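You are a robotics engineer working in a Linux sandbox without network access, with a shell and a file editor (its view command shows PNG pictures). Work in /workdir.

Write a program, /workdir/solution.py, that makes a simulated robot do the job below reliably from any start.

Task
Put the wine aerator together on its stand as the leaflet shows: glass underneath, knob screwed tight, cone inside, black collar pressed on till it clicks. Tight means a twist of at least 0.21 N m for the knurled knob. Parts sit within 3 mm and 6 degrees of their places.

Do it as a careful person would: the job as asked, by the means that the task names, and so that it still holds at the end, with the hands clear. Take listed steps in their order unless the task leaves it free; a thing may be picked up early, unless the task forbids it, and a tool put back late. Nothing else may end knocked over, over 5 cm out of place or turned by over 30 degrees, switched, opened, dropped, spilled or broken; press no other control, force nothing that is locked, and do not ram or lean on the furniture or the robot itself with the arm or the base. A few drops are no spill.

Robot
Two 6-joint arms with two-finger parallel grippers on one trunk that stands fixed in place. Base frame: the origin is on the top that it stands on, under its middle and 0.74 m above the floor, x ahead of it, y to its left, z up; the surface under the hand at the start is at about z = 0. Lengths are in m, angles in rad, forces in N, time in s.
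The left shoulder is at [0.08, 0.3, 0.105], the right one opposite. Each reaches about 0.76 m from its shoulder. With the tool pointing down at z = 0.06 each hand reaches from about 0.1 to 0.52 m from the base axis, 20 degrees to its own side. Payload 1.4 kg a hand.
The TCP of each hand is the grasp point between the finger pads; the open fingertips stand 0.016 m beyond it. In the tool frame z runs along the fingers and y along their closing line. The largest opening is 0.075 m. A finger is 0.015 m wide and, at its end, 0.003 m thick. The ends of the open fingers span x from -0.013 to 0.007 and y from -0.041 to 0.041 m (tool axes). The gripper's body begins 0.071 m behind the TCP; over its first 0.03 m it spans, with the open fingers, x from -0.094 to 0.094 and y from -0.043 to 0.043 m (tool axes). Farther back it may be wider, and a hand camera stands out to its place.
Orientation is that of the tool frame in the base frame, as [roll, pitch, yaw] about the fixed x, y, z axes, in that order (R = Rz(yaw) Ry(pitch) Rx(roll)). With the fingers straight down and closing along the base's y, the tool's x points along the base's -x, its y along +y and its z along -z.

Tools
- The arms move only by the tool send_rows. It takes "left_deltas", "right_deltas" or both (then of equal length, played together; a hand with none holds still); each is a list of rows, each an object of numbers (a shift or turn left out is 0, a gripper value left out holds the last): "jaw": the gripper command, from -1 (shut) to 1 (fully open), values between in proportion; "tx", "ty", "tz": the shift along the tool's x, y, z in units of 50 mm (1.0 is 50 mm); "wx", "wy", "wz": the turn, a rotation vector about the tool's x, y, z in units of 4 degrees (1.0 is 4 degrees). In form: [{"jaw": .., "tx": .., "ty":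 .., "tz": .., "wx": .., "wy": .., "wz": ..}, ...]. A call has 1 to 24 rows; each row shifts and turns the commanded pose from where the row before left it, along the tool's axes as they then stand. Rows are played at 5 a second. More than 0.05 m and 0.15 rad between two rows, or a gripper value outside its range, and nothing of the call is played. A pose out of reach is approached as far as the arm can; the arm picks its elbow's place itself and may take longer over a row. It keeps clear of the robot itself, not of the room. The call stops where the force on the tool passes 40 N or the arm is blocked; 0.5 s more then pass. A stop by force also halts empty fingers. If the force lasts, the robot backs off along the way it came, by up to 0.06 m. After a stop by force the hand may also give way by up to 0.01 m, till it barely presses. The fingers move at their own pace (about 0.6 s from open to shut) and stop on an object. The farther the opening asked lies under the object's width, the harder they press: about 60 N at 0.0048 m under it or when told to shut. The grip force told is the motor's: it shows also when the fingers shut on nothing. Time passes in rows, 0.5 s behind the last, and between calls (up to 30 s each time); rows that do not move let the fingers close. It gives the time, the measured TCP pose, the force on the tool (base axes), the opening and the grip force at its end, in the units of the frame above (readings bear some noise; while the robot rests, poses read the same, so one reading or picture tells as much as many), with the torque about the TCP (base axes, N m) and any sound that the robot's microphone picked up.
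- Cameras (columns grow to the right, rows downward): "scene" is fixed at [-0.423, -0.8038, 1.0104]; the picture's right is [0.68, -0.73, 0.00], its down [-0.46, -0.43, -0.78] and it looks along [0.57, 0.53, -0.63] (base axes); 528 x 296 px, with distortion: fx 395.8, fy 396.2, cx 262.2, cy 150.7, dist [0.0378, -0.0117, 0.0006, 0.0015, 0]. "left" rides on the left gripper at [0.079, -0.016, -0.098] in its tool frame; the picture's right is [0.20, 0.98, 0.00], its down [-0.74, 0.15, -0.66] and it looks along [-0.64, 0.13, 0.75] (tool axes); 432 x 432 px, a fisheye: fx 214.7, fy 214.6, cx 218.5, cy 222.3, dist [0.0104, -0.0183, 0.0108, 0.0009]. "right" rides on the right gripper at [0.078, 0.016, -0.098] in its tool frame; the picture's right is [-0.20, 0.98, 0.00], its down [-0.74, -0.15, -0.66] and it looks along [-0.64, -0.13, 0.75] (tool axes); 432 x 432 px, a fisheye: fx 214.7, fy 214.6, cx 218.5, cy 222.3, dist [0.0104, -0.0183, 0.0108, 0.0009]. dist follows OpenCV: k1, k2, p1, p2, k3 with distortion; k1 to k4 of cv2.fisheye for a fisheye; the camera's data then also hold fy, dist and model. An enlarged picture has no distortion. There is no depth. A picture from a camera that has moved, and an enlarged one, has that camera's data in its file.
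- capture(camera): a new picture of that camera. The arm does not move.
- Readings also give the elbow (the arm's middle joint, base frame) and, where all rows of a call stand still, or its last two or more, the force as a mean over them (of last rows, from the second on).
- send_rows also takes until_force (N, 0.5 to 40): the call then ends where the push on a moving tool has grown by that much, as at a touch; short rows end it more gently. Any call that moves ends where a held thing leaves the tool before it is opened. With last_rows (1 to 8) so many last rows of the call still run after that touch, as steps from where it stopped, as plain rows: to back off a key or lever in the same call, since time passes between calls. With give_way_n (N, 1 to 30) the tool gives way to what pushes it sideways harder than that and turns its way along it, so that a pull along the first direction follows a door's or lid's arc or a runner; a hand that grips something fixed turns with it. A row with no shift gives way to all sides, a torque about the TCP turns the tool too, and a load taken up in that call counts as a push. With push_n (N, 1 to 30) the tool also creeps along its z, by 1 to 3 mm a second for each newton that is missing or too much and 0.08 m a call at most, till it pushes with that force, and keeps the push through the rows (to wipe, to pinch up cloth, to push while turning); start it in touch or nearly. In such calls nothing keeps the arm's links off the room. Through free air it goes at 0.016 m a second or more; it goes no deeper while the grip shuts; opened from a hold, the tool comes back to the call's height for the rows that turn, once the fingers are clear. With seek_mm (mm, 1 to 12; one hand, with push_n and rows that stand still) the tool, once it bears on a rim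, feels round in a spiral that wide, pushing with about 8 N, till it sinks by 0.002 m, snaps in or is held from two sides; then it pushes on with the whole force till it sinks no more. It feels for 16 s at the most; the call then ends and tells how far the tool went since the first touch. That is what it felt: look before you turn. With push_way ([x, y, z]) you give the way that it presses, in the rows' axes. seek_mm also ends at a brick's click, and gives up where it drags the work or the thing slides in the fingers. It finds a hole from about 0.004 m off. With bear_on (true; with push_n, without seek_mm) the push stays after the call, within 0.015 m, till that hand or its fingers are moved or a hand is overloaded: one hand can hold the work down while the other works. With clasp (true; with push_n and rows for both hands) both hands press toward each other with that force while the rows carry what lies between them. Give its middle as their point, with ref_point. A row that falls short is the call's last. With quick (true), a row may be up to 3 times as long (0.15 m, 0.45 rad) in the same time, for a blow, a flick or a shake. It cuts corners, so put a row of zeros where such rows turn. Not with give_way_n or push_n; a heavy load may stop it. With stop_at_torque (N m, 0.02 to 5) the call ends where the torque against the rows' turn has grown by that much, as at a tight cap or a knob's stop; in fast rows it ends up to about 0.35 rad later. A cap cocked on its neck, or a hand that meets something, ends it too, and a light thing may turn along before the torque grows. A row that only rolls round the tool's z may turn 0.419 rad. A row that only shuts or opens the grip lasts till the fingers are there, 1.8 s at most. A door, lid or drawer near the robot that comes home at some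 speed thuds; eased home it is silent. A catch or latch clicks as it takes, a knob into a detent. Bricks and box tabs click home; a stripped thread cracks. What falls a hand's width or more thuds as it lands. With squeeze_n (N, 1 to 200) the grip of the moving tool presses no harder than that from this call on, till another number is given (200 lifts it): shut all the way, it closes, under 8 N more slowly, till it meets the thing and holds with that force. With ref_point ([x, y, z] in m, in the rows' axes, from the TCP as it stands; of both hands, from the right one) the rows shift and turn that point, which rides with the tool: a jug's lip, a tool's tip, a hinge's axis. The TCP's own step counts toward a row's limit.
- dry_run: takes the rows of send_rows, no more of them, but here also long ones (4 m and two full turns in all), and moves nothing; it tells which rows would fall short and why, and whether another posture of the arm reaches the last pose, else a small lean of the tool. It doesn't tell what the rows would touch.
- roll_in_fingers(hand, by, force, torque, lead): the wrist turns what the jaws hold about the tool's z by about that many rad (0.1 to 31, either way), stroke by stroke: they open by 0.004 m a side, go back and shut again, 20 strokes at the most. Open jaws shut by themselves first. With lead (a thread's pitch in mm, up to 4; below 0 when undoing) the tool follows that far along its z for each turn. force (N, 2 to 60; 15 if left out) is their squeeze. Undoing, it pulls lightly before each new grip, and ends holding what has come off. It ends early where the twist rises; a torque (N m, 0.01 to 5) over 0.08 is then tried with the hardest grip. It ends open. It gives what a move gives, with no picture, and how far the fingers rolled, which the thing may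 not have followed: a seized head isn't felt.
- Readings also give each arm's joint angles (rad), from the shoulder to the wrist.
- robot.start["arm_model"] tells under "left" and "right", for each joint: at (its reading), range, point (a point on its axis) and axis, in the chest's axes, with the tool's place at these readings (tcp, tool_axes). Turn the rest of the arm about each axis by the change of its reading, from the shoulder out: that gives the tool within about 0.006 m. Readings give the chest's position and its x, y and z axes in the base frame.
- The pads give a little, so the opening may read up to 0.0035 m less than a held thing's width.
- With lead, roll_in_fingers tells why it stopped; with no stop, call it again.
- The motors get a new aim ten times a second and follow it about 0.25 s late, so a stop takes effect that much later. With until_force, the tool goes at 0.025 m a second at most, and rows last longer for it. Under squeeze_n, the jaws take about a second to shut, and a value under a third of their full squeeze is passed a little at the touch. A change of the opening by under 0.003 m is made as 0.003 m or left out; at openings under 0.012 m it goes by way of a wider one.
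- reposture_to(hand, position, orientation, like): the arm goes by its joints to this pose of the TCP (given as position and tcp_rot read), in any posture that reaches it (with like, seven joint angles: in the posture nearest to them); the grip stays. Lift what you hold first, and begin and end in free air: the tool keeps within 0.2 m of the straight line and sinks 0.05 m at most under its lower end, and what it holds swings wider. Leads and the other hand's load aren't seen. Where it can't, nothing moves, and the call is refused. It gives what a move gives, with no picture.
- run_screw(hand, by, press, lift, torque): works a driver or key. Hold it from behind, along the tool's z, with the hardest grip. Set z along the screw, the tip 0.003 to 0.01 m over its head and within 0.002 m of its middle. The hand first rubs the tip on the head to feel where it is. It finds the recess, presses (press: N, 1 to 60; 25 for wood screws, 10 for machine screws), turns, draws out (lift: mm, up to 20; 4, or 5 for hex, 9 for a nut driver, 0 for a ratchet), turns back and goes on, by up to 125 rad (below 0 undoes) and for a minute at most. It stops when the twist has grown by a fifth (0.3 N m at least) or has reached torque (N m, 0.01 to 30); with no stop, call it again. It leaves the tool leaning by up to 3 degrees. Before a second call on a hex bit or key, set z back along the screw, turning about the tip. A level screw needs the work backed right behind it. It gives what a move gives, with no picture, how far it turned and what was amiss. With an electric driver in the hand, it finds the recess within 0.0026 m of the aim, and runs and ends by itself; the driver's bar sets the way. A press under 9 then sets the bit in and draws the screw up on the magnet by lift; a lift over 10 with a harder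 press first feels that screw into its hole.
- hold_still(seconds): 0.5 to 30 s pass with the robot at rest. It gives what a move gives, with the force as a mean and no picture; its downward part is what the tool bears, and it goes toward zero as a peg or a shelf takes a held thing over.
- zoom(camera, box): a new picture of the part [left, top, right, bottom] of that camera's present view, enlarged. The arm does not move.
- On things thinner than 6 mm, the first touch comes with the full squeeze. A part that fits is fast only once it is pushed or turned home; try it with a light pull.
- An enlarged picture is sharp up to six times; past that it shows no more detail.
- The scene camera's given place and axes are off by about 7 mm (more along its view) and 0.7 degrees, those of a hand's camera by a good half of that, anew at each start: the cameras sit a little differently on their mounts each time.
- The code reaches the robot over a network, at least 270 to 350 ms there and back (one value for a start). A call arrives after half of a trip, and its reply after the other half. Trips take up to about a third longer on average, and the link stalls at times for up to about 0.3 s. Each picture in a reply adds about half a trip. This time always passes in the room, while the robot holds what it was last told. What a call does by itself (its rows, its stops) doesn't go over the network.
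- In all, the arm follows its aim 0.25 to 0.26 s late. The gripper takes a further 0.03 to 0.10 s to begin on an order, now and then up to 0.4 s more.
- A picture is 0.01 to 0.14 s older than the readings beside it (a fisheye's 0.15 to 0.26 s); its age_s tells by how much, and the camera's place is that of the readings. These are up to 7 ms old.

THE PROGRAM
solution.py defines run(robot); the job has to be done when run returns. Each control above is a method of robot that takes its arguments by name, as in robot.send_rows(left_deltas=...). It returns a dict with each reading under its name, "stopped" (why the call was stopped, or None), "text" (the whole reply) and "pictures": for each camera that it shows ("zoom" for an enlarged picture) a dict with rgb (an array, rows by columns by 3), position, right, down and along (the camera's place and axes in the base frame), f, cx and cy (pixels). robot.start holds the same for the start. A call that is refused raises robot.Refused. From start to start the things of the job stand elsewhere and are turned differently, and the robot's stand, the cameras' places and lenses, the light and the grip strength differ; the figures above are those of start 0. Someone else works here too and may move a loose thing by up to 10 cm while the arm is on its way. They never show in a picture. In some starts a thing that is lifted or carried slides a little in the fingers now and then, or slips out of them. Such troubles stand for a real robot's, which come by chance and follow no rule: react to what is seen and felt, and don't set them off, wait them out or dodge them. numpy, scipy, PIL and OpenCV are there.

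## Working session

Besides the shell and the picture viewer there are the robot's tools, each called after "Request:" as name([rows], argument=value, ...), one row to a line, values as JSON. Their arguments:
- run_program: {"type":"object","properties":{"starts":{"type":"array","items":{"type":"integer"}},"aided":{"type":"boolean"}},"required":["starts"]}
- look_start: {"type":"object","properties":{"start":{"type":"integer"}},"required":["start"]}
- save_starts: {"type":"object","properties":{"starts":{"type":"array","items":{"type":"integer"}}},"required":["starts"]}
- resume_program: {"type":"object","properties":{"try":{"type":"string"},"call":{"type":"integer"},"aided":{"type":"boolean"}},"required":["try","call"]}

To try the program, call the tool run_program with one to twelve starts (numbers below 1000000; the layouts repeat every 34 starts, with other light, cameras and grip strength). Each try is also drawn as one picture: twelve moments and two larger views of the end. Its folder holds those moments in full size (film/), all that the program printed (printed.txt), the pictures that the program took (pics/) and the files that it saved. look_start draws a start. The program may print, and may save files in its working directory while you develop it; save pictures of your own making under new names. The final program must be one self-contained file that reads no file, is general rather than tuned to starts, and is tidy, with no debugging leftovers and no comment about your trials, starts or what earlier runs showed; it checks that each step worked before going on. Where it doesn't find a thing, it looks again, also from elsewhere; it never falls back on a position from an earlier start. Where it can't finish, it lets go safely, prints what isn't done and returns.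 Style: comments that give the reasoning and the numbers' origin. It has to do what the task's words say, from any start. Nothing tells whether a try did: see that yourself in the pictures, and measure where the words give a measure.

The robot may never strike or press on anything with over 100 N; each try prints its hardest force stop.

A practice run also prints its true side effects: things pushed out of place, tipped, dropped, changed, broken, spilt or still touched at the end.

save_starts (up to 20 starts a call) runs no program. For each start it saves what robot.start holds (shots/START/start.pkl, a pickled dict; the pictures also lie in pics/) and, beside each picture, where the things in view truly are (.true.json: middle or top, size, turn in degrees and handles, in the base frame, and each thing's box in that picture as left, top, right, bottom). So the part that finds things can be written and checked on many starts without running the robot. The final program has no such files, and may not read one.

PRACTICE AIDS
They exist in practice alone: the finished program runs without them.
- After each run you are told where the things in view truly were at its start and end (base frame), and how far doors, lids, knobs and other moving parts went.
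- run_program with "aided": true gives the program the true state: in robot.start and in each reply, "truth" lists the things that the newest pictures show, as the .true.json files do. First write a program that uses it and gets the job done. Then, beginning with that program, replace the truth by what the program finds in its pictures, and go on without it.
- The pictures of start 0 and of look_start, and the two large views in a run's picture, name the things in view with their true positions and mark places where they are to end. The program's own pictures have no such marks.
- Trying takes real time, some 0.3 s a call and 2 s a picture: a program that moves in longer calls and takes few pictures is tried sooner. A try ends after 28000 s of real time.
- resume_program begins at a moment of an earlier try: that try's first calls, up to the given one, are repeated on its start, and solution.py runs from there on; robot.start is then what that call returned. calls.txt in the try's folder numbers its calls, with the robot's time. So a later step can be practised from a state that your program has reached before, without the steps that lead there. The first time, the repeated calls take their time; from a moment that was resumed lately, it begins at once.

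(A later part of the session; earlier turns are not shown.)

```bash
cd /workdir && cat src/spot.py src/find.py
```

```text
# How each thing's pixels differ from the bare table's: least and most log brightness, log red and log blue.
STEEL = ((-1.2, -0.2, -0.04), (1.2, 0.03, 0.4))
COLOURS = {"leaflet": ((-0.35, -0.16, 0.04), (1.2, 0.0, 0.35)), "base": ((-1.9, -0.15, 0.0), (-0.3, 0.03, 0.35)), "body": ((-4, 0.38, -0.3), (0.2, 2.5, 1.2)),
           "arm": ((-2.0, 0.11, -0.38), (0.0, 0.38, 0.12)), "knob": ((-1.2, 0.08, -1.4), (0.6, 0.34, -0.36)),
           "collar": ((-4, -0.15, -0.2), (-0.7, 0.12, 0.3)), "column": STEEL, "dish": STEEL, "sieve": STEEL, "cone": ((-0.6, -0.2, -0.04), (1.2, 0.03, 0.3)),
           "glass": ((-0.6, -0.035, -0.05), (0.1, 0.035, 0.05))}
# Turned end for end about its middle or about these points, much of a long thing looks as before.
PIVOTS = {"base": [(0.04, 0, 0)], "column": [(0, 0, 0.065)], "arm": [(0.09, 0, 0)], "body": [], "glass": [], "collar": []}


def table_grid(step):
    """Points of the table's plane on which a thing of the job can stand: round the front of the robot, a little beyond its reach."""
    x, y = np.meshgrid(np.arange(-0.15, 0.87, step), np.arange(-0.78, 0.78, step))
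    return np.stack([x, y, 0 * x], -1)[np.hypot(x - 0.06, abs(y) - 0.3) < 0.8]


SPOTS = table_grid(0.03)


def turnable(name, T):
    """Whether it shows how a thing in this pose is turned on the table."""
    return name in TURNED or abs(T[2, 2]) < 0.99


def shadow(view, clouds):
    """Which pixels lie within the convex outline of one of these clouds of points."""
    mask = np.zeros(view.rgb.shape[:2], np.uint8)
    for P in clouds:
        C = apply(inv(view.T), P)
        if (C[:, 2] > 0.02).sum() > 2:
            cv2.fillConvexPoly(mask, cv2.convexHull(view.pixels(C[C[:, 2] > 0.02]).astype(np.int32)), 1)
    return mask > 0


def sample(view, image, P):
    """An image's values at points, and those of its border for points outside."""
    u = np.clip(view.project(P) + 0.5, 0, view.size - 1).astype(int)
    return image[u[..., 1], u[..., 0]]


def tints(view, free):
    """For each pixel the logarithms of its brightness, of its red and of its blue, each against the bare table's there."""
    a = np.log(cv2.GaussianBlur(view.rgb, (0, 0), 0.6) + np.float32(6)) @ np.float32([[0, 1, 0], [1, -1, -1], [0, 0, 1]])
    near = SPOTS[np.argsort(np.linalg.norm(SPOTS - [0.27, 0, 0], axis=1))]
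    near = near[sample(view, free, near)][:150]
    a -= np.median(sample(view, a, near), 0) if len(near) else 0
    bare = (free & (abs(a) < [0.7, 0.04, 0.05]).all(2)).astype(np.float32)
    small = cv2.resize(np.dstack([a[..., 0] * bare, bare]), None, fx=1 / 4, fy=1 / 4, interpolation=cv2.INTER_AREA)
    light = cv2.resize(cv2.GaussianBlur(small, (0, 0), 5), tuple(view.size.tolist()))
    a[..., 0] -= light[..., 0] / (light[..., 1] + 0.001)
    return a


def facing(name, poses, eye):
    """Round things, turned about their own axis so that they all show the eye the same side."""
    if name in TURNED:
        return poses
    to = apply(inv(poses), eye[None])[:, 0]
    return poses @ turn(2, np.arctan2(to[:, 1], to[:, 0]))


@functools.cache
def swatch(name):
    """Points at which a thing's colour is sampled: just under its skin, or on the leaflet's face."""
    rng, shape = np.random.default_rng(0), SHAPES[name]
    if name == "leaflet":
        a, b, _, d = np.array(BOARD) / 1000
        return a + np.array(list(itertools.product(np.linspace(0.03, 0.97, 6), repeat=2))) @ [b - a, d - a]
    P = rng.uniform(shape.low, shape.high, (2000, 3))
    return P[abs(shape.distance(P) + 0.002) < 0.002][:30]


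def search_step(name):
    return np.prod(SHAPES[name].high - SHAPES[name].low) ** (1 / 3) / 9


def stands_alone(view, free, tint, like, name, T):
    """Whether there is mostly bare table round a part, as there isn't round a skirting board or a table's leg.

    Behind the leaflet there may be anything, only not more of its white."""
    P, step = apply(T, SHAPES[name].skin), min(search_step(name), 0.015)
    inner, outer = (shadow(view, [padded(P, k * step)]) for k in (1.5, 4))
    ring = outer & ~inner & free
    return ring.any() and (like[ring].mean() < 0.15 if name == "leaflet" else (abs(tint[ring]) < [0.8, 0.05, 0.06]).all(1).mean() > 0.65)


def sightings(view, free, tint, name, rests, wanted):
    """The likeliest poses of a thing on the wanted spots: first by how much of it has its colours, then also by its edges."""
    shape, eye, step = SHAPES[name], view.T[:3, 3], search_step(name)
    low, high = COLOURS[name]
    odd = (abs(tint) > [0.12, 0.04, 0.05]).any(2) | shape.clear
    like = free & odd & ((tint > low) & (tint < high)).all(2)
    pixels = step * view.f[0] / np.median(np.linalg.norm(wanted - eye, axis=1))
    patchy = cv2.blur(like.astype(np.float32), (int(6 * pixels) | 1,) * 2) > 0.1
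    spots = table_grid(step)
    spots = spots[cKDTree(wanted).query(spots)[0] < 0.03 + 3 * step]
    found = []
    for rest in rests:
        P = spots[sample(view, patchy, spots + apply(rest, shape.middle))]
        n = int(5 * shape.radius / step) if turnable(name, rest) else 1
        for T in turn(2, np.arange(n) * 2 * np.pi / n) @ rest:
            shown, share = sample(view, np.dstack([free, like]), P[:, None] + apply(T, swatch(name))).mean(1).T
            good = (shown > (0.4 if name == "leaflet" else 0.7)) & (share > 0.5 * shown)
            if name == "leaflet":
                good &= unit(eye - P) @ T[:3, :3] @ [0, -0.89, 0.45] > 0.3
            found.append((moved_by(T, P[good]), share[good] / shown[good]))
    poses, score = map(np.concatenate, zip(*found))
    if not len(poses):
        return []
    poses = facing(name, poses, eye)
    eyes = apply(inv(poses), eye[None])[:, 0]
    sides = np.unique(np.rint(3 * unit(eyes - shape.middle)), axis=0, return_inverse=True)[1]
    for side in np.unique(sides):
        group = sides == side
        E = visible_edges(shape, eyes[group].mean(0), step)
        score[group] *= edge_scores(view, E, poses[group], float(np.clip(2 ** np.round(np.log2(pixels / 2)), 1, 16)))
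    ends = apply(poses, [shape.low, shape.high] * np.array([name in TURNED, name == "leaflet", 1]))
    best, least = [], 0.02
    for _ in range(12):
        i = score.argmax()
        if score[i] > least and len(best) < 3 and stands_alone(view, free, tint, like, name, poses[i]):
            best.append(poses[i])
            least = max(least, 0.6 * score[i])
        score[np.linalg.norm(ends - ends[i], axis=2).max(1) < 2 * step + 0.5 * shape.radius] = 0
    return best


def rivals(name, T, tumbled):
    """What else a sighting could be: the column end for end, the dish for the sieve, a fallen part the other way up."""
    if turnable(name, T):
        pivots = apply(T, [SHAPES[name].middle, *PIVOTS[name]]) if name in PIVOTS else []
        return [(name, pose(p=p) @ turn(2, np.pi) @ pose(p=-p) @ T) for p in pivots]
    kinds = ("dish", "sieve") if name in ("dish", "sieve") else (name,)
    return [(kind, moved_by(rest, T[:3, 3] * [1, 1, 0])) for kind in kinds for rest in RESTS[kind][:3 if tumbled else 1]
            if not turnable(kind, rest) and (kind != name or rest[2, 2] * T[2, 2] < 0)]

@dataclasses.dataclass
class Trace:
    """What is known of a missing thing."""
    place: np.ndarray = None   # where it was last, if it has been seen at all
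    seat: np.ndarray = None    # how it sat on the part that takes it, if it may still be there
    fell: bool = False


@dataclasses.dataclass
class Trial:
    """A guess at what a picture shows, with the belief that would follow from it."""
    merit: float
    name: str
    T: np.ndarray
    belief: dict

    def unlike(self, other):
        axis = 0 if self.name in ("base", "arm") else 2
        return self.name != other.name or self.T[:3, axis] @ other.T[:3, axis] < 0


class Finder(Rig):

    def __init__(self, robot):
        super().__init__(robot)
        self.lost = {name: Trace() for name in SHAPES}

    def lose(self, name):
        """Strike a thing and all on it from the belief, and note where it was last."""
        b = self.belief
        for other in [other for other, parent in b.parent.items() if parent == name]:
            self.lose(other)
        held = b.parent[name] in SIDE
        self.lost[name] = Trace(b.pose(name)[:3, 3], seat_of(name) if held else b.parent[name] and b.local[name], b.parent[name] is not None)
        b.forget(name)

    def confirm(self, hand, names, P=None, needed=False):
        """Measure things with a hand's camera. Where that fails on the first, the others try; else it counts as lost."""
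        names = list(dict.fromkeys(names))
        for name, seen in self.look(hand, names, P, roam=True).items():
            if seen is False or (seen is None and needed and name == names[0]):
                if not any(self.look(camera, [name], roam=True)[name] for camera in (hand, "scene", OTHER[hand])):
                    self.lose(name)
                    raise Trouble(f"the {name} is not where it was")

    def panorama(self, camera, P, grain=0.0009):
        """Enlarged pictures of the points P, put together as one, with pixels of about that size at the points.

        Each is exposed for itself, so its colours are brought to those of a plain picture."""
        plain = self.picture(camera)
        C = apply(inv(plain.T), P)
        u = plain.pixels(C)
        C = C[(abs(C[:, :2]) < 1.2 * C[:, 2:]).all(1) & (u > 0).all(1) & (u < plain.size).all(1)]
        if len(C) < 10:
            return None
        flat = C[:, :2] / C[:, 2:]
        low, span = flat.min(0) - 0.02, np.ptp(flat, axis=0) + 0.04
        f = min(np.clip(np.median(C[:, 2]) / grain, 1.3 * plain.f[0], 6 * plain.f[0]), 1500 / np.sqrt(span.prod()))
        whole = copy.copy(plain)
        whole.f, whole.c, whole.model, whole.size = np.array([f, f]), -low * f, None, (span * f).astype(int)
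        x, y = np.meshgrid(*(low[k] + np.arange(whole.size[k], dtype=np.float32) / f for k in (0, 1)))
        at = plain.pixels(np.stack([x, y, np.ones_like(x)], -1)).astype(np.float32)
        ground = cv2.remap(plain.rgb, at, None, cv2.INTER_CUBIC, borderMode=cv2.BORDER_REPLICATE)
        whole.rgb = ground.copy()
        step = span / np.ceil(span * f / (0.9 * plain.size))
        for cell in np.unique(((flat - low) / step).astype(int), axis=0):
            corners = low + (cell + [[-0.05, -0.05], [1.05, 1.05]]) * step
            tile = self.picture(camera, apply(plain.T, np.c_[corners, [1, 1]]))
            if tile.model in (None, "pinhole"):
                k = f / tile.f
                rgba = np.dstack([tile.rgb, np.full(tile.rgb.shape[:2], 255, np.uint8)])
                rgba = cv2.warpAffine(rgba, np.c_[np.diag(k), whole.c - k * tile.c], tuple(whole.size.tolist()))
                inside = rgba[..., 3] == 255
                if inside.any():
                    new, old = rgba[inside][:, :3], ground[inside]
                    weight = old.sum(1, float) ** 2 * (old.max(1) < 240) + 1e-3
                    whole.rgb[inside] = np.clip(new * (weight @ (old + 1.0)) / (weight @ (new + 1.0)), 0, 255)
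        return whole.halved()

    def open_pixels(self, view):
        """Which pixels show neither the robot nor a thing whose place is known."""
        b = self.belief
        ball = unit(np.random.default_rng(0).normal(size=(60, 3)))
        clouds = [apply(T, SHAPES[name].skin) for name, T in self.planner.things(["glass"]).items()]
        rough = [MAST_BALLS[:, :4], *(foot[:, :4] for foot in FOOT_BALLS.values())]
        for hand, s in SIDE.items():
            centres, radii, air = arm_balls(hand, b.joints[hand] + b.correction(hand), self.opening[hand])
            rough.append(np.c_[centres, radii + air][np.linalg.norm(centres - view.T[:3, 3], axis=1) > 0.12])
            clouds += [apply(b.pose(hand), solid.points) for solid in gripper(round(self.opening[hand] * 1000)).solids]
            clouds.append(np.array([(0.06 + x, 0.3 * s + y, 0.005) for x in (-0.04, 0.04) for y in (-0.105, 0.105)]))
        rough = np.vstack(rough)
        mask = shadow(view, [*clouds, *(rough[:, None, :3] + rough[:, None, 3:] * ball)])
        return cv2.erode((~mask).astype(np.uint8), np.ones((5, 5)), borderValue=0) > 0

    def suppose(self, name, T, camera):
        """Put a thing where a camera has sighted it: its place on the table is then known only through that camera's."""
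        b, step = self.belief, search_step(name)
        b.put(name, None, T, on_table(T, 100, 40 * turnable(name, T)))
        ray = unit(T[:3, 3] - b.pose(camera + " camera")[:3, 3])
        H = np.zeros((6, 6))
        H[:3, :3] = (np.eye(3) - np.outer(ray, ray)) / (1.2 * step) ** 2
        H[5, 5] = 1 / np.radians(7) ** 2
        b.learn(b.seen_from(name, camera + " camera")[1], H, np.zeros(6))

    def trial(self, view, name, T):
        """Fit a thing near pose T. The merit grows with how well it fits all round, and with how much of it shows."""
        b, kept = self.belief, copy.deepcopy(vars(self.belief))
        self.suppose(name, T, view.camera)
        merit, lesson, T = self.match(view, name)
        if merit:
            E = outline(view, SHAPES[name], T, self.screens(view.camera, name), 3.0)
            shown = len(E) / len(outline(view, SHAPES[name], T, (), 3.0, -np.inf))
            merit = (merit / 2 + weakest_support(view, E, T)) * shown ** (0.5 if name == "leaflet" else 1)
            b.learn(*lesson)
        after = dict(vars(b))
        vars(b).update(kept)
        return Trial(merit or 0, name, T, after)

    def identify(self, camera, name, poses, least, tumbled):
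        """Enlarge each sighting, and take the one that fits best, if it fits well and a tenth better than anything unlike it."""
        sure = []
        for T in poses:
            view = self.picture(camera, padded(apply(T, SHAPES[name].skin), 0.012 + 3 * search_step(name)))
            trials = [self.trial(view, name, T)]
            if trials[0].merit > 0.5 * least:
                trials += [self.trial(view, *rival) for rival in rivals(name, T, tumbled)]
            top = max(trials, key=lambda trial: trial.merit)
            if top.name == name and top.merit > max([least] + [1.1 * trial.merit for trial in trials if trial.unlike(top)]):
                sure.append(top)
            self.say("sighted", camera, name, T[:2, 3].round(3), [(round(float(t.merit), 2), t.name) for t in trials])
        if sure:
            vars(self.belief).update(max(sure, key=lambda trial: trial.merit).belief)
            del self.lost[name]

    def scan(self, camera, spots, strictness):
        """Look for the missing things on these spots with one camera."""
        b = self.belief
        if camera in SIDE:
            view = self.picture(camera)
            for name in ("base", "arm", "body", "collar", "column", "dish"):
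                if name in b.local:
                    self.measure(view, name)
        view = self.panorama(camera, np.vstack([spots, spots + (0.2 if "leaflet" in self.lost else 0.09) * UP]))
        if view is None:
            return
        tint = tints(view, self.open_pixels(view))
        for name in [name for name in COLOURS if name in self.lost]:
            view.T, tumbled = b.pose(camera + " camera"), self.lost[name].fell or strictness < 0.9
            poses = sightings(view, self.open_pixels(view), tint, name, RESTS[name][:3 if tumbled else 1], spots)
            self.identify(camera, name, poses, strictness * (0.31 if name in TURNED else 0.25), tumbled)

    def in_sight(self, camera, joints, P):
        """Which points a camera sees past the robot and the leaflet, with the arms at these joint readings."""
        b, screens = self.belief, [MAST_BALLS[:, :4], *(foot[:, :4] for foot in FOOT_BALLS.values())]
        T = b.pose("scene camera")
        for hand in SIDE:
            q = joints[hand] + b.correction(hand)
            centres, radii, _ = arm_balls(hand, q, 0.075)
            if hand == camera:
                T = fk(hand, q) @ b.local[hand + " camera"]
                radii = np.where(np.linalg.norm(centres - T[:3, 3], axis=1) < 0.06, 0, radii)
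            screens.append(np.c_[centres, radii][radii > 0])
        screens = np.vstack(screens)
        C = apply(inv(T), P)
        u = self.lens[camera].pixels(C) / self.lens[camera].size
        seen = (abs(C[:, :2]) < 1.1 * C[:, 2:]).all(1) & (abs(u - 0.5) < 0.47).all(1) & ((C[:, 2] < 0.7) | (camera == "scene"))
        seen[seen] = ~Balls(screens[:, :3], screens[:, 3]).hides(P[seen], T[:3, 3], 0.008)
        if "leaflet" in b.local:
            back = inv(b.pose("leaflet"))
            seen[seen] = ~SHAPES["leaflet"].hides(apply(back, P[seen]), apply(back, T[:3, 3]), 0.01)
        return seen

    def next_view(self, wanted, fresh):
        """Raise an arm to where its camera, or the scene's past it, sees most of the wanted spots. Gives the hand."""
        options, P = [], SPOTS + 0.02 * UP
        for hand in SIDE:
            for q, cost in zip(*self.planner.lookouts(hand)):
                joints = {**self.belief.joints, hand: q}
                gain = wanted @ self.in_sight(hand, joints, P) + wanted[fresh] @ self.in_sight("scene", joints, P[fresh])
                options.append((gain / (1 + cost) / (1 + 3 * bool(self.held(hand))), hand, q))
        if not options:
            raise Trouble("no arm can be raised to look round")
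        _, hand, q = max(options, key=lambda option: option[0])
        now = self.belief.joints[hand]
        if fk(hand, now)[2, 3] < 0.2:
            # With things unseen about, a low hand first goes up and inward, and only then sideways.
            raised = np.r_[now[0], q[1:4], 0, 0]
            if self.planner.clearance(hand, raised[None], 0.075, self.planner.things(), self.belief.joints[OTHER[hand]])[0] > 0.01:
                self.travel(hand, raised)
        self.travel(hand, q)
        return hand

    def check_seats(self, strictness):
        """A part that was on the stand, or over it, may be in its seat."""
        b = self.belief
        for name, step in STEPS.items():
            if name in self.lost and self.lost[name].seat is not None and step.on in b.local and b.root(step.on) == "base":
                b.put(name, step.on, self.lost[name].seat, play_of(name, [1, 1, 3], [2, 2, 3]))
                if any(self.look(camera, [name], least=0.22 * strictness)[name] for camera in ("scene", *SIDE)):
                    del self.lost[name]
                else:
                    b.forget(name)

    def find_lost(self):
        """Find all that is missing: first from where the cameras are, then from one raised pose after another.

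        What was seen before is first looked for within 0.16 m: the 0.1 m that it may be moved, and its own size."""
        if not self.lost:
            return
        b, places = self.belief, [trace.place for trace in self.lost.values()]
        away = np.min([np.zeros(len(SPOTS)) if p is None else np.linalg.norm(SPOTS[:, :2] - p[:2], axis=1) for p in places], 0)
        wanted, fresh, cameras = 1 / (1 + (away / 0.13) ** 3), np.ones(len(SPOTS), bool), ("scene", *SIDE)
        for k in range(LOOKS):
            strictness = min(1.0, 1.12 - 0.04 * k)
            for camera in cameras:
                seen = self.in_sight(camera, b.joints, SPOTS + 0.02 * UP) & (away < 0.16 + 0.4 * k)
                if self.lost and seen.any():
                    self.scan(camera, SPOTS[cKDTree(SPOTS[seen]).query(SPOTS)[0] < 0.07], strictness)
                wanted[seen & (fresh | (camera != "scene"))] *= 0.2
                fresh &= ~seen | (camera != "scene")
            self.check_seats(strictness)
            self.planner.map_room()
            if not self.lost or k == LOOKS - 1:
                break
            self.planner.floor = 0.09
            try:
                cameras = "scene", self.next_view(wanted / (1 + (np.maximum(outside(self.planner.table, SPOTS), 0) / 0.1) ** 2), fresh)
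            finally:
                self.planner.floor = 0
        self.lost.pop("leaflet", None)
        if self.lost:
            raise Trouble(f"not found: {', '.join(self.lost)}")
```

```bash
cd /workdir && cat src/job.py
```

```text
def ring(T, radius, low, high):
    return apply(T, [(x * radius, y * radius, z) for x, y in ((1, 0), (-1, 0), (0, 1), (0, -1)) for z in (low, high)])


class Job(Finder):
    """The steps of the leaflet, each checked before the next."""

    def __init__(self, robot):
        super().__init__(robot)
        self.done, self.unchecked = [], list(STEPS)[3:]

    # ---- taking and leaving

    def to_rest(self, hand):
        if abs(self.belief.joints[hand] - self.planner.rest[hand]).max() > 0.1:
            self.travel(hand, self.planner.rest[hand])

    def grasps(self, hand):
        """The pads give, so the opening reads up to 3.5 mm under the part's width."""
        return -0.005 < self.opening[hand] - self.grip[hand].width < 0.003

    def withdraw(self, visit):
        hand = visit.grip.hand
        self.jaws(hand, visit.grip.parting)
        self.belief.relax(hand)
        self.ease(hand, moved_by(self.belief.pose(hand), visit.way))

    @contextlib.contextmanager
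    def close_quarters(self, visit, rise):
        """On trouble among the parts, get clear the way the hand came: straight up with a part, else with open jaws."""
        hand = visit.grip.hand
        try:
            yield
        except Trouble:
            self.check_hold(hand)
            if self.held(hand):
                self.belief.relax(hand)
                self.ease(hand, moved_by(self.belief.pose(hand), rise * UP), 0.004)
            else:
                self.withdraw(visit)
            raise

    def check_hold(self, hand):
        name = self.held(hand)
        if name and not self.grasps(hand):
            self.lose(name)

    def reach(self, name, visit):
        """Bring the open jaws round a part, looking at it three times or more on the way in."""
        hand, b = visit.grip.hand, self.belief

        def tool(back=0):
            return moved_by(b.pose(name) @ visit.spin @ visit.grip.tool, back * visit.way)

        self.to_rest(OTHER[hand])
        self.jaws(hand, visit.grip.opening)
        self.travel(hand, self.planner.solve(hand, tool(1))[0])
        self.pushed(b.root(name), 2)
        self.confirm(hand, [name, b.root(name)], needed=True)
        self.ease(hand, tool(0.55))
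        with self.close_quarters(visit, 0):
            self.confirm(hand, [name])
            for _ in range(3):
                self.ease(hand, tool())
                self.confirm(hand, [name])
                miss = np.linalg.norm(between(b.pose(hand), tool())[:3])
                if miss < 0.0013:
                    break
            if miss > 0.005:
                self.planner.barred[hand].append(b.joints[hand])
                raise Trouble(f"the {hand} hand does not get round the {name}")

    def shut(self, name, grip, squeeze):
        self.grip[grip.hand] = grip
        self.jaws(grip.hand, 0, squeeze)
        if not self.grasps(grip.hand):
            raise Trouble(f"the fingers shut to {self.opening[grip.hand] * 1000:.0f} mm on the {name}")

    def pick(self, name, visit):
        hand, b = visit.grip.hand, self.belief
        rise = self.planner.rise(name)
        self.reach(name, visit)
        with self.close_quarters(visit, 0):
            self.shut(name, visit.grip, STEPS[name].squeeze)
            b.put(name, hand, inv(visit.grip.tool), visit.grip.play(1.5, 2.5))
            self.ease(hand, moved_by(b.pose(hand), rise * UP), 0.004)
        self.confirm(hand, [name])

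    def carry(self, name, T):
        """Bring the held part to about this pose, and see how it sits in the fingers there."""
        b = self.belief
        hand = b.parent[name]
        self.to_rest(OTHER[hand])
        self.travel(hand, self.planner.solve(hand, T @ inv(b.local[name]))[0])
        self.jolted(name, 1, 1.5)
        self.confirm(hand, [name])

    def set_down(self, name, visit, spot):
        """Leave the held part on the table; 1 mm of overshoot makes sure that it touches."""
        hand, b = visit.grip.hand, self.belief
        self.carry(name, moved_by(spot @ visit.spin, 0.03 * UP))
        with self.close_quarters(visit, 0.03):
            for height in (0.008, -0.001):
                self.ease(hand, moved_by(spot @ visit.spin, height * UP) @ inv(b.local[name]), 0.003, free=height > 0)
        b.put(name, None, spot, on_table(spot, 2.5, 2))
        self.withdraw(visit)
        self.confirm(hand, [name], needed=True)

    # ---- fitting

    def seat_view(self, name, hand, aside=False):
        """Measure the held part against the mouth of its seat."""
        b, step = self.belief, STEPS[name]
        mouth = b.pose(step.on) @ seat_of(name) @ shift(z=(step.depth - step.free) / 1000)
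        P = ring(mouth, min(SHAPES[name].high[1] + 0.008, 0.04), -0.02, 0.03)
        self.jolted(name, 0.3, 0.4)
        self.confirm(hand, [step.on, name], P)
        if aside:
            self.look_aside(hand, [step.on, name], np.vstack([P, apply(b.pose(name), SHAPES[name].skin)]))

    def line_up(self, name, hand, goal):
        """Let the held part hang at goal() over its seat. The chamfers take up 1.5 mm or more; half of that is aimed for."""
        b = self.belief
        for k in range(6):
            self.ease(hand, goal() @ inv(b.local[name]), 0.004)
            self.seat_view(name, hand, k < 2)
            off = between(b.pose(name), goal())
            self.say("line up", name, (off[:3] * 1000).round(1), np.degrees(off[3:]).round(1))
            if np.linalg.norm(off[:2]) < (0.0008 if k < 3 else 0.0012) and abs(off[2]) < 0.003 and np.linalg.norm(off[3:]) < 0.015:
                return
        if np.linalg.norm(off[:2]) > 0.002 or np.linalg.norm(off[3:]) > 0.04:
            raise Trouble(f"the {name} can't be lined up with its seat")

    def lower(self, name, hand, goal, mouth):
        """Lower the part for as long as it is seen to follow, and tell whether it has gone in.

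        On the chamfers it stops 2.5 mm in at the most. Once it is past them the seat guides it, and its weight takes it home."""
        b, past = self.belief, mouth - min(0.0042, 0.55 * mouth)

        def sink(height, force=0):
            T = goal(height) @ inv(b.local[name])
            self.ease(hand, T, 0.002, False, push_bias(hand, self.planner.solve(hand, T)[0], goal(mouth)[:3, 3], force))
            b.relax(hand, 0.008)
            self.seat_view(name, hand)
            off = between(goal(0), b.pose(name))
            b.relax(hand)
            self.say("down", name, round(height * 1000, 1), force, (off[:3] * 1000).round(1), np.degrees(off[3:]).round(1))
            return off[2]

        level = sink(max(mouth - 0.006, 0))
        # An aim below the rim bends the soft wrist, which swings the part outward. A plumb force lets it slide down the chamfer.
        for force in (1.5, 3):
            if past <= level < mouth + 0.001:
                level = sink(level, force)
        if level >= past:
            return False
        while level > 0.0015:
            height = level - 0.014 if level > 0.017 else -0.0005
            level = sink(height)
            if height < 0 or level > height + 0.005:
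                break
        return True

    def fit(self, name, visit):
        """Set the held part into its seat and let go."""
        hand, b, step = visit.grip.hand, self.belief, STEPS[name]
        depth, mouth = step.depth / 1000, (step.depth - step.free) / 1000

        def goal(height, aside=np.zeros(3), degrees=0):
            return moved_by(b.pose(step.on) @ seat_of(name) @ shift(z=height) @ visit.spin @ turn(2, np.radians(degrees)), aside)

        self.carry(name, goal(depth + HOVER))
        self.pushed("base", 1)
        b.redraw(step.on + " size", SIZE ** 2)
        for thing in dict.fromkeys(("base", step.on)):
            self.confirm(hand, [thing])
        self.look_aside(hand, ["base"])
        # What is least sure is the distance from the hand's camera, so a part that meets the rim is first tried nearer and farther.
        ray = unit((b.pose(name) - b.pose(hand + " camera"))[:3, 3] * [1, 1, 0])
        with self.close_quarters(visit, depth + 0.004):
            if step.free:
                self.line_up(name, hand, lambda: goal(depth + 0.004))
            for along, across, degrees in PECKS:
                aside = (along * ray + across * np.cross(UP, ray)) / 1000
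                self.line_up(name, hand, lambda: goal(mouth + 0.004, aside, degrees))
                if self.lower(name, hand, lambda height: goal(height, aside, degrees), mouth):
                    break
            else:
                raise Trouble(f"the {name} stands on the rim of its seat")
            if name == "collar":
                self.press(hand)
            self.ease(hand, b.pose(hand), free=False)
        b.put(name, step.on, seat_of(name), play_of(name, [0.7, 0.7, 2], [1, 1, 2.5]))
        self.withdraw(visit)
        self.confirm(hand, [name, step.on], needed=True)

    def seated(self, name):
        """Whether a part is in its place, to two thirds of the 3 mm and 6 degrees that are allowed."""
        b = self.belief
        if b.parent[name] != STEPS[name].on:
            return False
        off = between(seat_of(name), b.local[name])
        self.say("seated?", name, (off[:3] * 1000).round(1), np.degrees(off[3:]).round(1))
        if name == "knob":
            # Once the thread has it, it can't be lifted off; it only has to be turned down.
            return off[2] < 0.0035
        return np.linalg.norm(off[:3]) < 0.0022 and np.linalg.norm(off[3:5 + bool(STEPS[name].ways)]) < np.radians(4)

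    def press(self, hand):
        """Bear down on the gripped collar, harder by 4 N at a time, until it is heard to snap."""
        T, mouth = self.belief.pose(hand), apply(self.belief.pose("collar"), 0.02 * UP)
        q = self.planner.solve(hand, T)[0]
        for force in range(4, PRESS + 1, 4):
            if "snap" in self.heard:
                break
            self.ease(hand, T, 0.004, False, push_bias(hand, q, mouth, force))
            self.say("press", force, self.reply[hand + "_wrist_force"], self.heard)
        self.ease(hand, T, 0.004, False)

    def press_again(self):
        visit = cheapest(self.planner.gives("collar"))
        if visit is None:
            raise Trouble("no grip can press the collar")
        self.reach("collar", visit)
        with self.close_quarters(visit, 0):
            self.shut("collar", visit.grip, STEPS["collar"].squeeze)
            self.press(visit.grip.hand)
        self.withdraw(visit)
        if "snap" not in self.heard:
            raise Trouble("the collar has not clicked")

    def tighten(self):
        """Turn the knob clockwise, stroke by stroke, until it holds the twist TIGHT."""
        b, visit = self.belief, self.planner.strokes()
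        if visit is None:
            raise Trouble("no grip can turn the knob")
        hand, half = visit.grip.hand, visit.half

        def tool(angle):
            return b.pose("column") @ shift(z=b.local["knob"][2, 3]) @ visit.spin @ turn(2, angle) @ visit.grip.tool

        def swing(start, end, force=0, lift=0):
            """Turn about the stud while bearing down with that force, and give the twist that the knob then holds."""
            poses = [moved_by(tool(a), lift * UP) for a in np.linspace(start, end, 2 + int(abs(end - start) / 0.13))]
            Q = self.planner.solve(hand, np.array([*poses, tool(end)] if lift else poses[1:]))[0]
            self.play(hand, self.shaken(hand, Q + [push_bias(hand, q, b.pose("knob")[:3, 3], force) for q in Q]))
            return self.reply[hand + "_wrist_torque"][2]

        def centre():
            self.anchor(hand)
            self.pushed("base", 0.5)
            b.loosen("knob", spread([0, 0, 0.3], 0))
            self.confirm(hand, ["knob", "arm", "column"], ring(b.pose("knob"), 0.03, -0.04, 0.025))

        def firm_stroke(wanted, force):
            """Feel the way in steps of 10 degrees, and stop too if the stand turns along. Gives the last angle and the top twist."""
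            stops, before, top = np.linspace(half, -half, 1 + int(2 * half / 0.17)), b.pose("base"), 0
            for start, angle in zip(stops, stops[1:]):
                twist = swing(start, angle, force)
                top = max(top, twist)
                self.say("   step", round(np.degrees(angle)), twist, self.reply[hand + "_wrist_force"])
                if top > 0.12:
                    self.pushed("base", 2)
                    self.look_aside(hand, ["base", "arm"])
                if twist >= wanted or abs(between(before, b.pose("base"))[5]) > np.radians(3):
                    break
            swing(angle, angle + 0.05)
            return angle + 0.05, top

        self.reach("knob", visit)
        angle, twist, firm, wanted, force = 0, 0, False, TIGHT, HOLD_DOWN
        # The stud's free 7 mm take 5.6 turns.
        needed = 5.6 * np.pi / half
        with self.close_quarters(visit, 0):
            for stroke in range(int(1.4 * needed) + 6):
                self.jaws(hand, visit.grip.parting)
                centre()
                # The fingertips are only 5 mm over the wooden arm, so they go back over it 6 mm higher.
                swing(angle, half, lift=0.006)
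                centre()
                if np.linalg.norm(between(b.pose(hand), tool(half))[:2]) > 0.0008:
                    self.ease(hand, tool(half))
                # A light grip slips, at about 0.15 N m, before the stand is dragged round; it serves until the knob is nearly down.
                firm = firm or b.local["knob"][2, 3] < KNOB_HOME + 0.4 * PITCH or twist > 0.12 or stroke > 1.1 * needed
                self.shut("knob", visit.grip, 200 if firm else 18)
                angle, twist = firm_stroke(wanted, force) if firm else (-half, swing(half, -half))
                self.say("stroke", firm, round(b.local["knob"][2, 3] * 1000, 1), round(np.degrees(angle)), twist)
                if firm and twist >= wanted:
                    break
                if firm and twist > 0.2:
                    # The stand or the pads gave way first: bear down harder, and give up a part of the margin.
                    wanted, force = max(wanted - 0.03, 0.27), min(force + 4, 2 * HOLD_DOWN)
                elif twist < 0.12:
                    b.local["knob"] = shift(z=-PITCH * (half - angle) / (2 * np.pi)) @ b.local["knob"]
            else:
                raise Trouble("the knob does not get tight")
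        self.withdraw(visit)
        b.put("arm", "column", seat_of("arm"), play_of("arm", 0.3, [0.4, 0.4, 1.5]))
        b.loosen("knob", spread([0, 0, 0.5], 0))
        self.pushed("base", 2)
        self.confirm(hand, ["base", "arm", "knob"])
        if b.local["knob"][2, 3] > KNOB_HOME + 0.0022:
            raise Trouble("the knob binds before it is down")

    # ---- the whole job

    def move(self, name, plan):
        """Carry out a plan. A grip that leads to trouble is thought less of the next time."""
        try:
            if self.belief.parent[name] not in SIDE:
                self.pick(name, plan.take)
            if plan.spot is None:
                self.fit(name, plan.give)
            else:
                self.set_down(name, plan.give, plan.spot)
        except Trouble:
            self.planner.failed[name, plan.take.grip.key] += 0.5
            raise

    def put_aside(self, name):
        """Leave a held part on a free spot of the table."""
        plan = self.planner.relay(name, [Visit(0, self.grip[self.belief.parent[name]])], [], self.planner)
        if plan.spot is None:
            raise Trouble(f"no place is found to put the {name} down")
        self.move(name, plan)

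    def advance(self, name):
        """Do the next thing that a step needs."""
        b = self.belief
        if not self.seated(name):
            grip = self.grip.get(b.parent[name])
            plan = self.planner.plan(name, grip)
            if grip and (plan is None or self.planner.failed[name, grip.key] >= 1):
                self.put_aside(name)
            elif plan is None:
                for hand in SIDE:
                    self.planner.choose_rest(hand)
                raise Trouble(f"no way is found to bring the {name} to its place")
            else:
                self.say("plan", name, round(plan.cost, 1), plan.take.grip.hand, plan.spot is not None)
                self.move(name, plan)
            return
        if name == "knob":
            self.tighten()
        if name == "collar" and "snap" not in self.heard:
            self.press_again()
        self.done.append(name)

    def make_room(self):
        """Before anything is built, move those parts away that the stand would come to bar."""
        while self.unchecked:
            name = self.unchecked[0]
            if self.belief.parent[name] in SIDE:
                self.put_aside(name)
            if plan := self.planner.rescue(name):
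                self.say("rescue", name)
                self.move(name, plan)
            self.unchecked.pop(0)

    def survey(self):
        for hand in SIDE:
            self.find_fingers(hand)
        self.find_lost()
        for hand in SIDE:
            self.planner.choose_rest(hand)

    def work(self):
        self.survey()
        troubles = 0
        for _ in range(60):
            try:
                self.find_lost()
                self.done = [name for name in self.done if self.belief.parent[name] == STEPS[name].on]
                todo = [name for name in STEPS if name not in self.done]
                if not todo or troubles >= MOST_TROUBLES:
                    break
                self.make_room()
                self.advance(todo[0])
            except Trouble as trouble:
                troubles += 1
                print(f"Trouble: {trouble}")
                for hand in SIDE:
                    self.check_hold(hand)
                if troubles > MOST_TROUBLES:
                    break
        for hand in SIDE:
            try:
                if name := self.held(hand):
                    self.put_aside(name)
                self.to_rest(hand)
            except Trouble as trouble:
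                print(f"Trouble: {trouble}")
```

```bash
cd /workdir && cat src/rig.py src/belief.py src/spec.py
```

```text
class Trouble(Exception):
    """A step did not go as planned; the job takes stock and goes on from what it then sees."""


class Rig:
    """The robot's arms and cameras, tied to the belief."""

    def __init__(self, robot):
        self.robot, self.belief, self.opening, self.grip, self.heard = robot, Belief(), {}, {}, ""
        self.read(robot.start)
        self.planner = Planner(self.belief)
        self.aim = {hand: read_pose(robot.start, hand) for hand in SIDE}
        self.lens = {camera: View(picture) for camera, picture in robot.start["pictures"].items()}
        T = self.lens["scene"].T
        self.belief.put("scene camera", None, T, spread(np.array([7, 7, 14]), 0.7))
        for hand in SIDE:
            self.belief.put(hand + " camera", hand, MOUNT[hand], spread(3.5, 0.35))

    def read(self, reply):
        self.reply = reply
        for hand in SIDE:
            q, finer = read_joints(reply, hand), ik(hand, read_pose(reply, hand))[0]
            self.belief.moved(hand, finer if abs(finer - q).max() < 0.02 else q)
            self.opening[hand] = reply[hand + "_gripper_width"]

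    def call(self, control, **arguments):
        try:
            reply = getattr(self.robot, control)(**arguments)
        except self.robot.Refused as refusal:
            raise Trouble(f"{control} was refused: {refusal}")
        self.heard += "".join(row for row in reply["text"].splitlines() if row.startswith("heard"))
        return reply

    def held(self, hand):
        return next((name for name in PARTS if self.belief.parent.get(name) == hand), None)

    # ---- moving

    def send(self, hand, rows, **options):
        for i in range(0, len(rows), 24):
            self.read(self.call("send_rows", **{hand + "_deltas": rows[i:i + 24]}, **options))
            if self.reply["stopped"]:
                self.aim[hand] = read_pose(self.reply, hand)
                raise Trouble(f"the {hand} arm stopped: {self.reply['stopped']}")
            # The robot's own guard holds a row back without stopping the call. A few millimetres of tremble don't matter.
            short = re.search(r"would meet.*?short by ([.\d]+) m", self.reply["text"])
            if short and float(short[1]) > 0.007:
                self.aim[hand] = read_pose(self.reply, hand)
                self.planner.barred[hand].append(self.belief.joints[hand])
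                raise Trouble(f"the {hand} arm comes too near the robot itself")

    def play(self, hand, Q):
        """Command these joint readings one after the other, as rows of at most 0.035 m and 0.12 rad."""
        rows = []
        for goal in fk(hand, Q):
            for T in line(self.aim[hand], goal, 0.035, 0.12):
                D = inv(self.aim[hand]) @ T
                steps = np.r_[D[:3, 3] / 0.05, rotvec(D[:3, :3]) / np.radians(4)]
                rows.append(dict(zip(("tx", "ty", "tz", "wx", "wy", "wz"), steps.tolist())))
                self.aim[hand] = T
        self.send(hand, rows)

    def jaws(self, hand, opening, squeeze=200):
        self.send(hand, [{"jaw": float(np.clip(opening / 0.0375 - 1, -1, 1))}], squeeze_n=squeeze)

    def shaken(self, hand, Q, swing=0.9):
        """Joint waypoints with a tremble that lifts the joints' friction, dying away at the last one."""
        reach = np.linalg.norm(fk(hand, Q[-1])[:2, 3] - [0.06, 0.3 * SIDE[hand]])
        band = np.array([0.005, 0.002 + 0.031 * reach, -0.0115, 0.012, 0.010, 0.0085])
        size = np.r_[np.full(len(Q) - 1, swing), np.linspace(1.85, 0.4, 12), 0]
        Q = np.vstack([Q, np.tile(Q[-1], (12, 1))])
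        return Q + (size * (-1) ** np.arange(len(Q)))[:, None] * band

    def anchor(self, hand):
        """At rest in free air the tool hangs where its command puts it, so the reading tells the command's sag."""
        now = read_pose(self.reply, hand)
        d = between(self.aim[hand], now)
        self.aim[hand] = nudge(self.aim[hand], d * (0.4 if np.linalg.norm(d[:3]) < 0.002 else 0.8), self.aim[hand][:3, 3])

    def ease(self, hand, T, step=0.008, free=True, bias=0):
        """Go straight to a true tool pose, to about half a millimetre."""
        q = np.clip(self.planner.solve(hand, T)[0], Q_LOW + 0.02, Q_HIGH - 0.02)
        if np.linalg.norm(between(fk(hand, q + self.belief.correction(hand)), T)[:3]) > 0.02:
            raise Trouble(f"a pose is out of the {hand} arm's reach")
        self.play(hand, self.shaken(hand, ik(hand, line(self.aim[hand], fk(hand, q + bias), step, 0.05))[0]))
        if free:
            self.anchor(hand)

    def travel(self, hand, q):
        """Go round everything to these joint readings."""
        name = self.held(hand)
        load = None if name is None else balls((apply(self.belief.local[name], SHAPES[name].skin), 3, 4))
        way = self.planner.path(hand, self.belief.joints[hand], q, self.opening[hand], load)
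        if way is None:
            raise Trouble(f"the {hand} arm finds no free path")
        Q = []
        for a, b in zip(way, way[1:]):
            tips = fk(hand, np.linspace(a, b, 9))[:, :3, 3]
            n = int(max(np.linalg.norm(np.diff(tips, axis=0), axis=1).sum() / 0.022, abs(b - a).max() / 0.07)) + 2
            u = np.linspace(0, 1, n + 1)[1:, None]
            Q += [*(a + (b - a) * (u - 0.6 * np.sin(2 * np.pi * u) / (2 * np.pi))), b]
        self.play(hand, np.vstack([Q, self.shaken(hand, q[None])]))
        self.anchor(hand)

    # ---- looking

    def blank(self, camera):
        """The camera's view as it is believed to stand, without a new picture."""
        view = copy.copy(self.lens[camera])
        view.T = self.belief.pose(camera + " camera")
        view.camera = camera
        return view

    def picture(self, camera, P=None):
        """A new picture, enlarged so that it just holds the points P if they are given."""
        view = self.blank(camera)
        box = None if P is None else view.box(P)
        if box is None:
            picture = self.call("capture", camera=camera)["pictures"][camera]
        else:
            picture = self.call("zoom", camera=camera, box=box)["pictures"]["zoom"]
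        new = View(picture)
        new.T, new.camera = view.T, camera
        return new

    def screens(self, camera, name):
        """What may hide a thing from a camera: shape, pose and slack."""
        b = self.belief
        found = [(SHAPES[other], b.pose(other), -0.0003) for other in SHAPES if other in b.local and other != name]
        rough = [MAST_BALLS[:, :4], *(foot[:, :4] for foot in FOOT_BALLS.values())]
        for hand in SIDE:
            found.append((gripper(round(self.opening[hand] * 1000)), b.pose(hand), 0.0006 if hand == camera else 0.002))
            if hand != camera:
                centres, radii, _ = arm_balls(hand, b.joints[hand] + b.correction(hand), self.opening[hand])
                rough.append(np.c_[centres, radii][radii > 0.015])
        rough = np.vstack(rough)
        return found + [(Balls(rough[:, :3], rough[:, 3]), np.eye(4), 0.0)]

    def match(self, view, name, shape=None):
        """Fit a thing in a picture. Gives how good the fit is (None: out of sight) and what the belief could learn from it."""
        b, frame = self.belief, view.camera + " camera"
        view.T = b.pose(frame)
        T0, D = b.seen_from(name, frame)
        screens = self.screens(view.camera, name) if shape is None else ()
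        shape = shape or SHAPES[name]
        E = outline(view, shape, T0, screens)
        if len(E) < 25:
            return None, None, T0
        P = apply(T0, E[:, :3])
        if name in SHAPES:
            # A thing that is 1 % smaller than its model seems 1 % farther away.
            ray = P.mean(0) - view.T[:3, 3]
            T0, D[:3, b.slot[name + " size"]] = moved_by(T0, b.error[name + " size"] * ray), ray[:, None]
        floor = fit_floor(view, P, T0[:3, 3]) * {"glass": 5, "leaflet": 60}.get(name, 1)
        cov = D @ b.P @ D.T + floor + spread(0.3, 0.3)
        T, H, quality = locate(view, shape, T0, cov, screens)
        x, info = between(T0, T), np.linalg.inv(cov)
        self.note(view, name, T0, T, quality, x @ info @ x, len(E), cov)
        soften = np.linalg.inv(np.eye(6) + H @ floor)
        return quality * (x @ info @ x < 30), (D, soften @ H, soften @ (H + info) @ x), T

    def pushed(self, name, mm):
        """Allow that a thing on the table has been pushed a little, and turned by as many degrees."""
        if self.belief.parent[name] is None:
            self.belief.loosen(name, on_table(self.belief.pose(name), mm, mm * (name in TURNED), 0))

    def jolted(self, name, mm, degrees):
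        """Allow that a part has shifted in the fingers or in its seat."""
        grip = self.grip.get(self.belief.parent[name])
        self.belief.loosen(name, grip.play(mm, degrees) if grip else play_of(name, mm, degrees))

    def measure(self, view, name, roam=False, least=GOOD_FIT):
        """Learn from a thing's fit if that is good. With roam, a fit in doubt has to stand against the best one nearby."""
        b = self.belief
        quality, lesson, _ = self.match(view, name)
        if quality is None:
            return None
        if roam and quality < SURE_FIT:
            kept = b.P.copy()
            self.pushed(b.root(name), 8 if b.parent[name] is None else 4)
            if b.parent[name] is not None:
                self.jolted(name, 4, 6)
            rival = self.match(view, name)
            if (rival[0] or 0) > 1.25 * max(quality, GOOD_FIT):
                quality, lesson, _ = rival
            else:
                b.P = kept
        if quality >= least:
            b.learn(*lesson)
        return bool(quality >= least)

    def note(self, *a):
        pass

    def look(self, camera, names, P=None, **options):
        """Measure things in one picture of the points P, or of the first thing as a whole."""
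        view = self.blank(camera)
        T = self.belief.pose(names[0])
        E = outline(view, SHAPES[names[0]], T, self.screens(camera, names[0]), 2.0 if camera in SIDE else 0.7)
        if len(E) < 12:
            return dict.fromkeys(names)
        P = apply(T, E[:, :3]) if P is None else P
        doubt = self.belief.doubt(names[0], camera + " camera")[:3, :3]
        margin = 0.007 + 2.5 * np.sqrt(np.trace(doubt) / 2)
        view = self.picture(camera, padded(P, margin))
        return {name: self.measure(view, name, **options) for name in names}

    def look_aside(self, hand, names, P=None):
        """Measure things with the two cameras that don't ride on this hand: they see what it can only judge by size."""
        for camera in ("scene", OTHER[hand]):
            self.look(camera, names, P)

    def find_fingers(self, hand):
        """The open fingers in a hand's picture tell how its camera sits on the mount."""
        quality, lesson, _ = self.match(self.picture(hand), hand, gripper(round(self.opening[hand] * 1000), True))
        if (quality or 0) >= GOOD_FIT:
            self.belief.learn(*lesson)

    def say(self, *a):
        pass

def spread(mm, degrees):
    """A covariance of shifts and turns from their standard deviations, one or three of each."""
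    return np.diag(np.r_[np.broadcast_to(mm, 3) / 1000, np.radians(np.broadcast_to(degrees, 3))] ** 2)


class Belief:
    """One Kalman filter over all that is uncertain: the cameras' mounts, the arms' joints and the things.

    Each frame has a pose in its parent (None is the table) and six error states; an arm has six for its
    joints' offsets and six for their play. As all share one covariance, an error that is common to a held
    part and its seat drops out of the move between them."""

    def __init__(self):
        self.parent, self.local, self.joints = {}, {}, {}
        self.error = {hand + kind: np.zeros(6) for hand in SIDE for kind in (" offset", " play")}
        self.error.update({name + " size": np.zeros(1) for name in SHAPES})
        widths = dict.fromkeys(["scene camera", "left camera", "right camera", *SHAPES], 6) | {name: len(x) for name, x in self.error.items()}
        self.slot = {name: slice(end - widths[name], end) for name, end in zip(widths, itertools.accumulate(widths.values()))}
        self.P = np.zeros((sum(widths.values()),) * 2)
        for hand in SIDE:
            self.redraw(hand + " offset", np.diag([0.03] * 5 + [0.05]) ** 2)
            self.relax(hand)
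        for name in SHAPES:
            self.redraw(name + " size", SIZE ** 2)

    def loosen(self, name, cov):
        self.P[self.slot[name], self.slot[name]] += cov

    def redraw(self, name, cov):
        """Drop all that was learnt of these states."""
        self.P[self.slot[name]] = self.P[:, self.slot[name]] = 0
        self.loosen(name, cov)
        if name in self.error:
            self.error[name][:] = 0

    def put(self, name, parent, T, cov):
        self.parent[name], self.local[name] = parent, T
        self.redraw(name, cov)

    def forget(self, name):
        self.parent.pop(name, None)
        self.local.pop(name, None)

    def correction(self, hand):
        return self.error[hand + " offset"] + self.error[hand + " play"]

    def frame(self, name):
        """A frame's pose, and the twists by which it moves with each state."""
        if name is None or name in SIDE:
            J = np.zeros((6, len(self.P)))
            if name is None:
                return np.eye(4), J
            q = self.joints[name] + self.correction(name)
            J[:, self.slot[name + " offset"]] = J[:, self.slot[name + " play"]] = joint_twists(name, q)
            return fk(name, q), J
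        T, J = self.frame(self.parent[name])
        T = T @ self.local[name]
        J[:, self.slot[name]] += own_twists(T)
        return T, J

    def pose(self, name):
        return self.frame(name)[0]

    def seen_from(self, name, other):
        """A frame's pose, and its shift and turn against another frame for each state."""
        T, J = self.frame(name)
        return T, about(T[:3, 3]) @ (J - self.frame(other)[1])

    def doubt(self, name, other):
        D = self.seen_from(name, other)[1]
        return D @ self.P @ D.T

    def moved(self, hand, q):
        """Take new joint readings. The play is drawn anew as a joint turns; sag makes the offsets drift."""
        travel = abs(q - self.joints.get(hand, q))
        self.joints[hand] = q
        s, keep = self.slot[hand + " play"], np.exp(-np.maximum(travel - 0.001, 0) / 0.08)
        self.error[hand + " play"] *= keep
        self.P[s] *= keep[:, None]
        self.P[:, s] *= keep
        self.loosen(hand + " play", np.diag(1 - keep ** 2) * PLAY ** 2)
        self.loosen(hand + " offset", np.eye(6) * DRIFT ** 2 * min(np.linalg.norm(travel), 1))

    def relax(self, hand, size=PLAY):
        """Draw the play anew: under load the links give way beyond what the motors read, and spring back after."""
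        self.redraw(hand + " play", np.eye(6) * size ** 2)

    def root(self, name):
        """The thing on the table or in a hand that this one rides on."""
        return self.root(self.parent[name]) if self.parent[name] in SHAPES else name

    def learn(self, D, H, g):
        """Take a measurement of D x in information form: its cost is x' D' H D x / 2 - g' D x."""
        K = self.P @ D.T @ np.linalg.inv(np.eye(len(H)) + H @ D @ self.P @ D.T)
        x = K @ g
        self.P -= K @ H @ D @ self.P
        self.P = (self.P + self.P.T) / 2
        for name, s in self.slot.items():
            if name in self.error:
                self.error[name] += x[s]
            elif name in self.local:
                self.local[name] = self.local[name] @ pose(rot(x[s][3:]), x[s][:3])

BOARD = [(-210, -96.5, 0), (210, -96.5, 0), (210, 38, 265), (-210, 38, 265)]
SHAPES = {**PARTS, "leaflet": Shape(Hull(BOARD + [(-210, 96.5, 0), (210, 96.5, 0)], list(zip(BOARD, np.roll(BOARD, 1, 0)))))}

PLAY, DRIFT, SIZE = 0.002, 0.004, 0.008


@dataclasses.dataclass
class Step:
    """How a part is held and where it goes; lengths in mm."""
    on: str            # the part that takes it
    seat: tuple        # its place in that part's frame
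    depth: float       # how far above the seat it is clear of that part
    bites: list        # where the pads go: the point between them, the part's width there, and turns about its axis in degrees
    pad: float         # how far beyond the TCP such a point lies
    squeeze: float     # N
    ways: int = 0      # in how many turns about its axis it looks the same; 0 for a round one
    free: float = 0    # how much of the depth it only passes round a thin stud or stem


STEPS = {
    "dish": Step("base", (40, 0, 20), 6, [((0, 0, 15), 60, [0])], 10, 30),
    "glass": Step("dish", (0, 0, 4), 13, [((0, 0, 48), 49.6, [0])], 2, 20),
    "column": Step("base", (-50, 0, 20), 40, [((0, 0, 90), 20, [0]), ((0, 0, 115), 20, [0])], 11, 60, 4),
    "arm": Step("column", (0, 0, 130), 29, [((0, 0, 12), 34, [0, 180]), ((35, 0, 11.5), 23.8, [0, 180]),
                                            ((90, 0, 12), 51.2, [-40, -20, 0, 20, 40, 140, 160, 180, 200, 220])], 10, 50, 1, 14),
    "knob": Step("column", (0, 0, 153), 6, [((0, 0, 14), 32, [0])], 9, 40),
    "body": Step("arm", (90, 0, -33.8), 50.2, [((0, 0, 70), 46, [0])], 4, 40),
    "cone": Step("body", (0, 0, 54), 32, [((0, 0, 39), 12, [0])], 9, 20),
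    "collar": Step("body", (0, 0, 78.5), 20.5, [((0, 0, 24), 56.2, [0])], 2, 60, 0, 13),
    "sieve": Step("collar", (0, 0, 32.1), 11.9, [((0, 0, 21), 56.6, [0])], 10, 30),
}
KNOB_HOME, PITCH = 0.146, 0.00125
TIGHT = 0.34
HOLD_DOWN = 8
PRESS = 32
STIFFNESS = np.array([80, 80, 80, 10, 10, 7])
STAND_OFF = 0.075
GOOD_FIT, SURE_FIT = 0.17, 0.3
MOUNT = {"left": pose(rot([-0.5997, -0.488, 1.3037]), [0.0786, -0.0163, -0.0973]),
         "right": pose(rot([-0.515, -0.6325, 1.6898]), [0.0787, 0.0163, -0.0985])}
HOVER = 0.018
PECKS = ((0, 0, 0), (0, 0, 0), (-1.3, 0, 1.3), (1.3, 0, -1.3), (0, 1.2, 1.3), (0, -1.2, -1.3), (-2.5, 0, 0), (2.5, 0, 0))
MOST_TROUBLES = 6
LOOKS = 10


TURNED = ("leaflet", "base", "column", "arm")


def seat_of(name):
    return shift(*np.array(STEPS[name].seat) / 1000)


def play_of(name, mm, degrees):
    """A covariance for a part's pose; a round part's turn about its axis means nothing and is left alone."""
    return spread(mm, degrees * np.array([1, 1, name not in STEPS or STEPS[name].ways > 0]))


def resting(name, tilts):
    """Poses in which a thing lies on the table, tipped about its y axis by these degrees, with its middle over the origin."""
    shape = SHAPES[name]
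    poses = turn(1, -np.radians(tilts)) @ pose(p=-shape.middle)
    lowest = apply(poses, shape.edges(np.array([1.0, 0, 0]), 0.002)[:, :3])[..., 2].min(1)
    return pose(p=-lowest[:, None] * UP) @ poses


RESTS = {name: resting(name, tilts) for name, tilts in {
    "dish": [0, 180], "glass": [0, 88], "column": [90, 0], "arm": [0], "knob": [0, 180, 90], "body": [0, 80.5, 180],
    "cone": [0, 107], "collar": [0, 90, 180], "sieve": [0, 180]}.items()}
RESTS.update({"base": np.eye(4)[None], "leaflet": np.eye(4)[None]})


def on_table(T, mm, degrees, lift=0.3):
    """A covariance, in its own axes, for a thing at pose T that may have slid and turned on the table."""
    R = np.kron(np.eye(2), T[:3, :3])
    return R.T @ spread([mm, mm, lift], [lift, lift, degrees]) @ R
```

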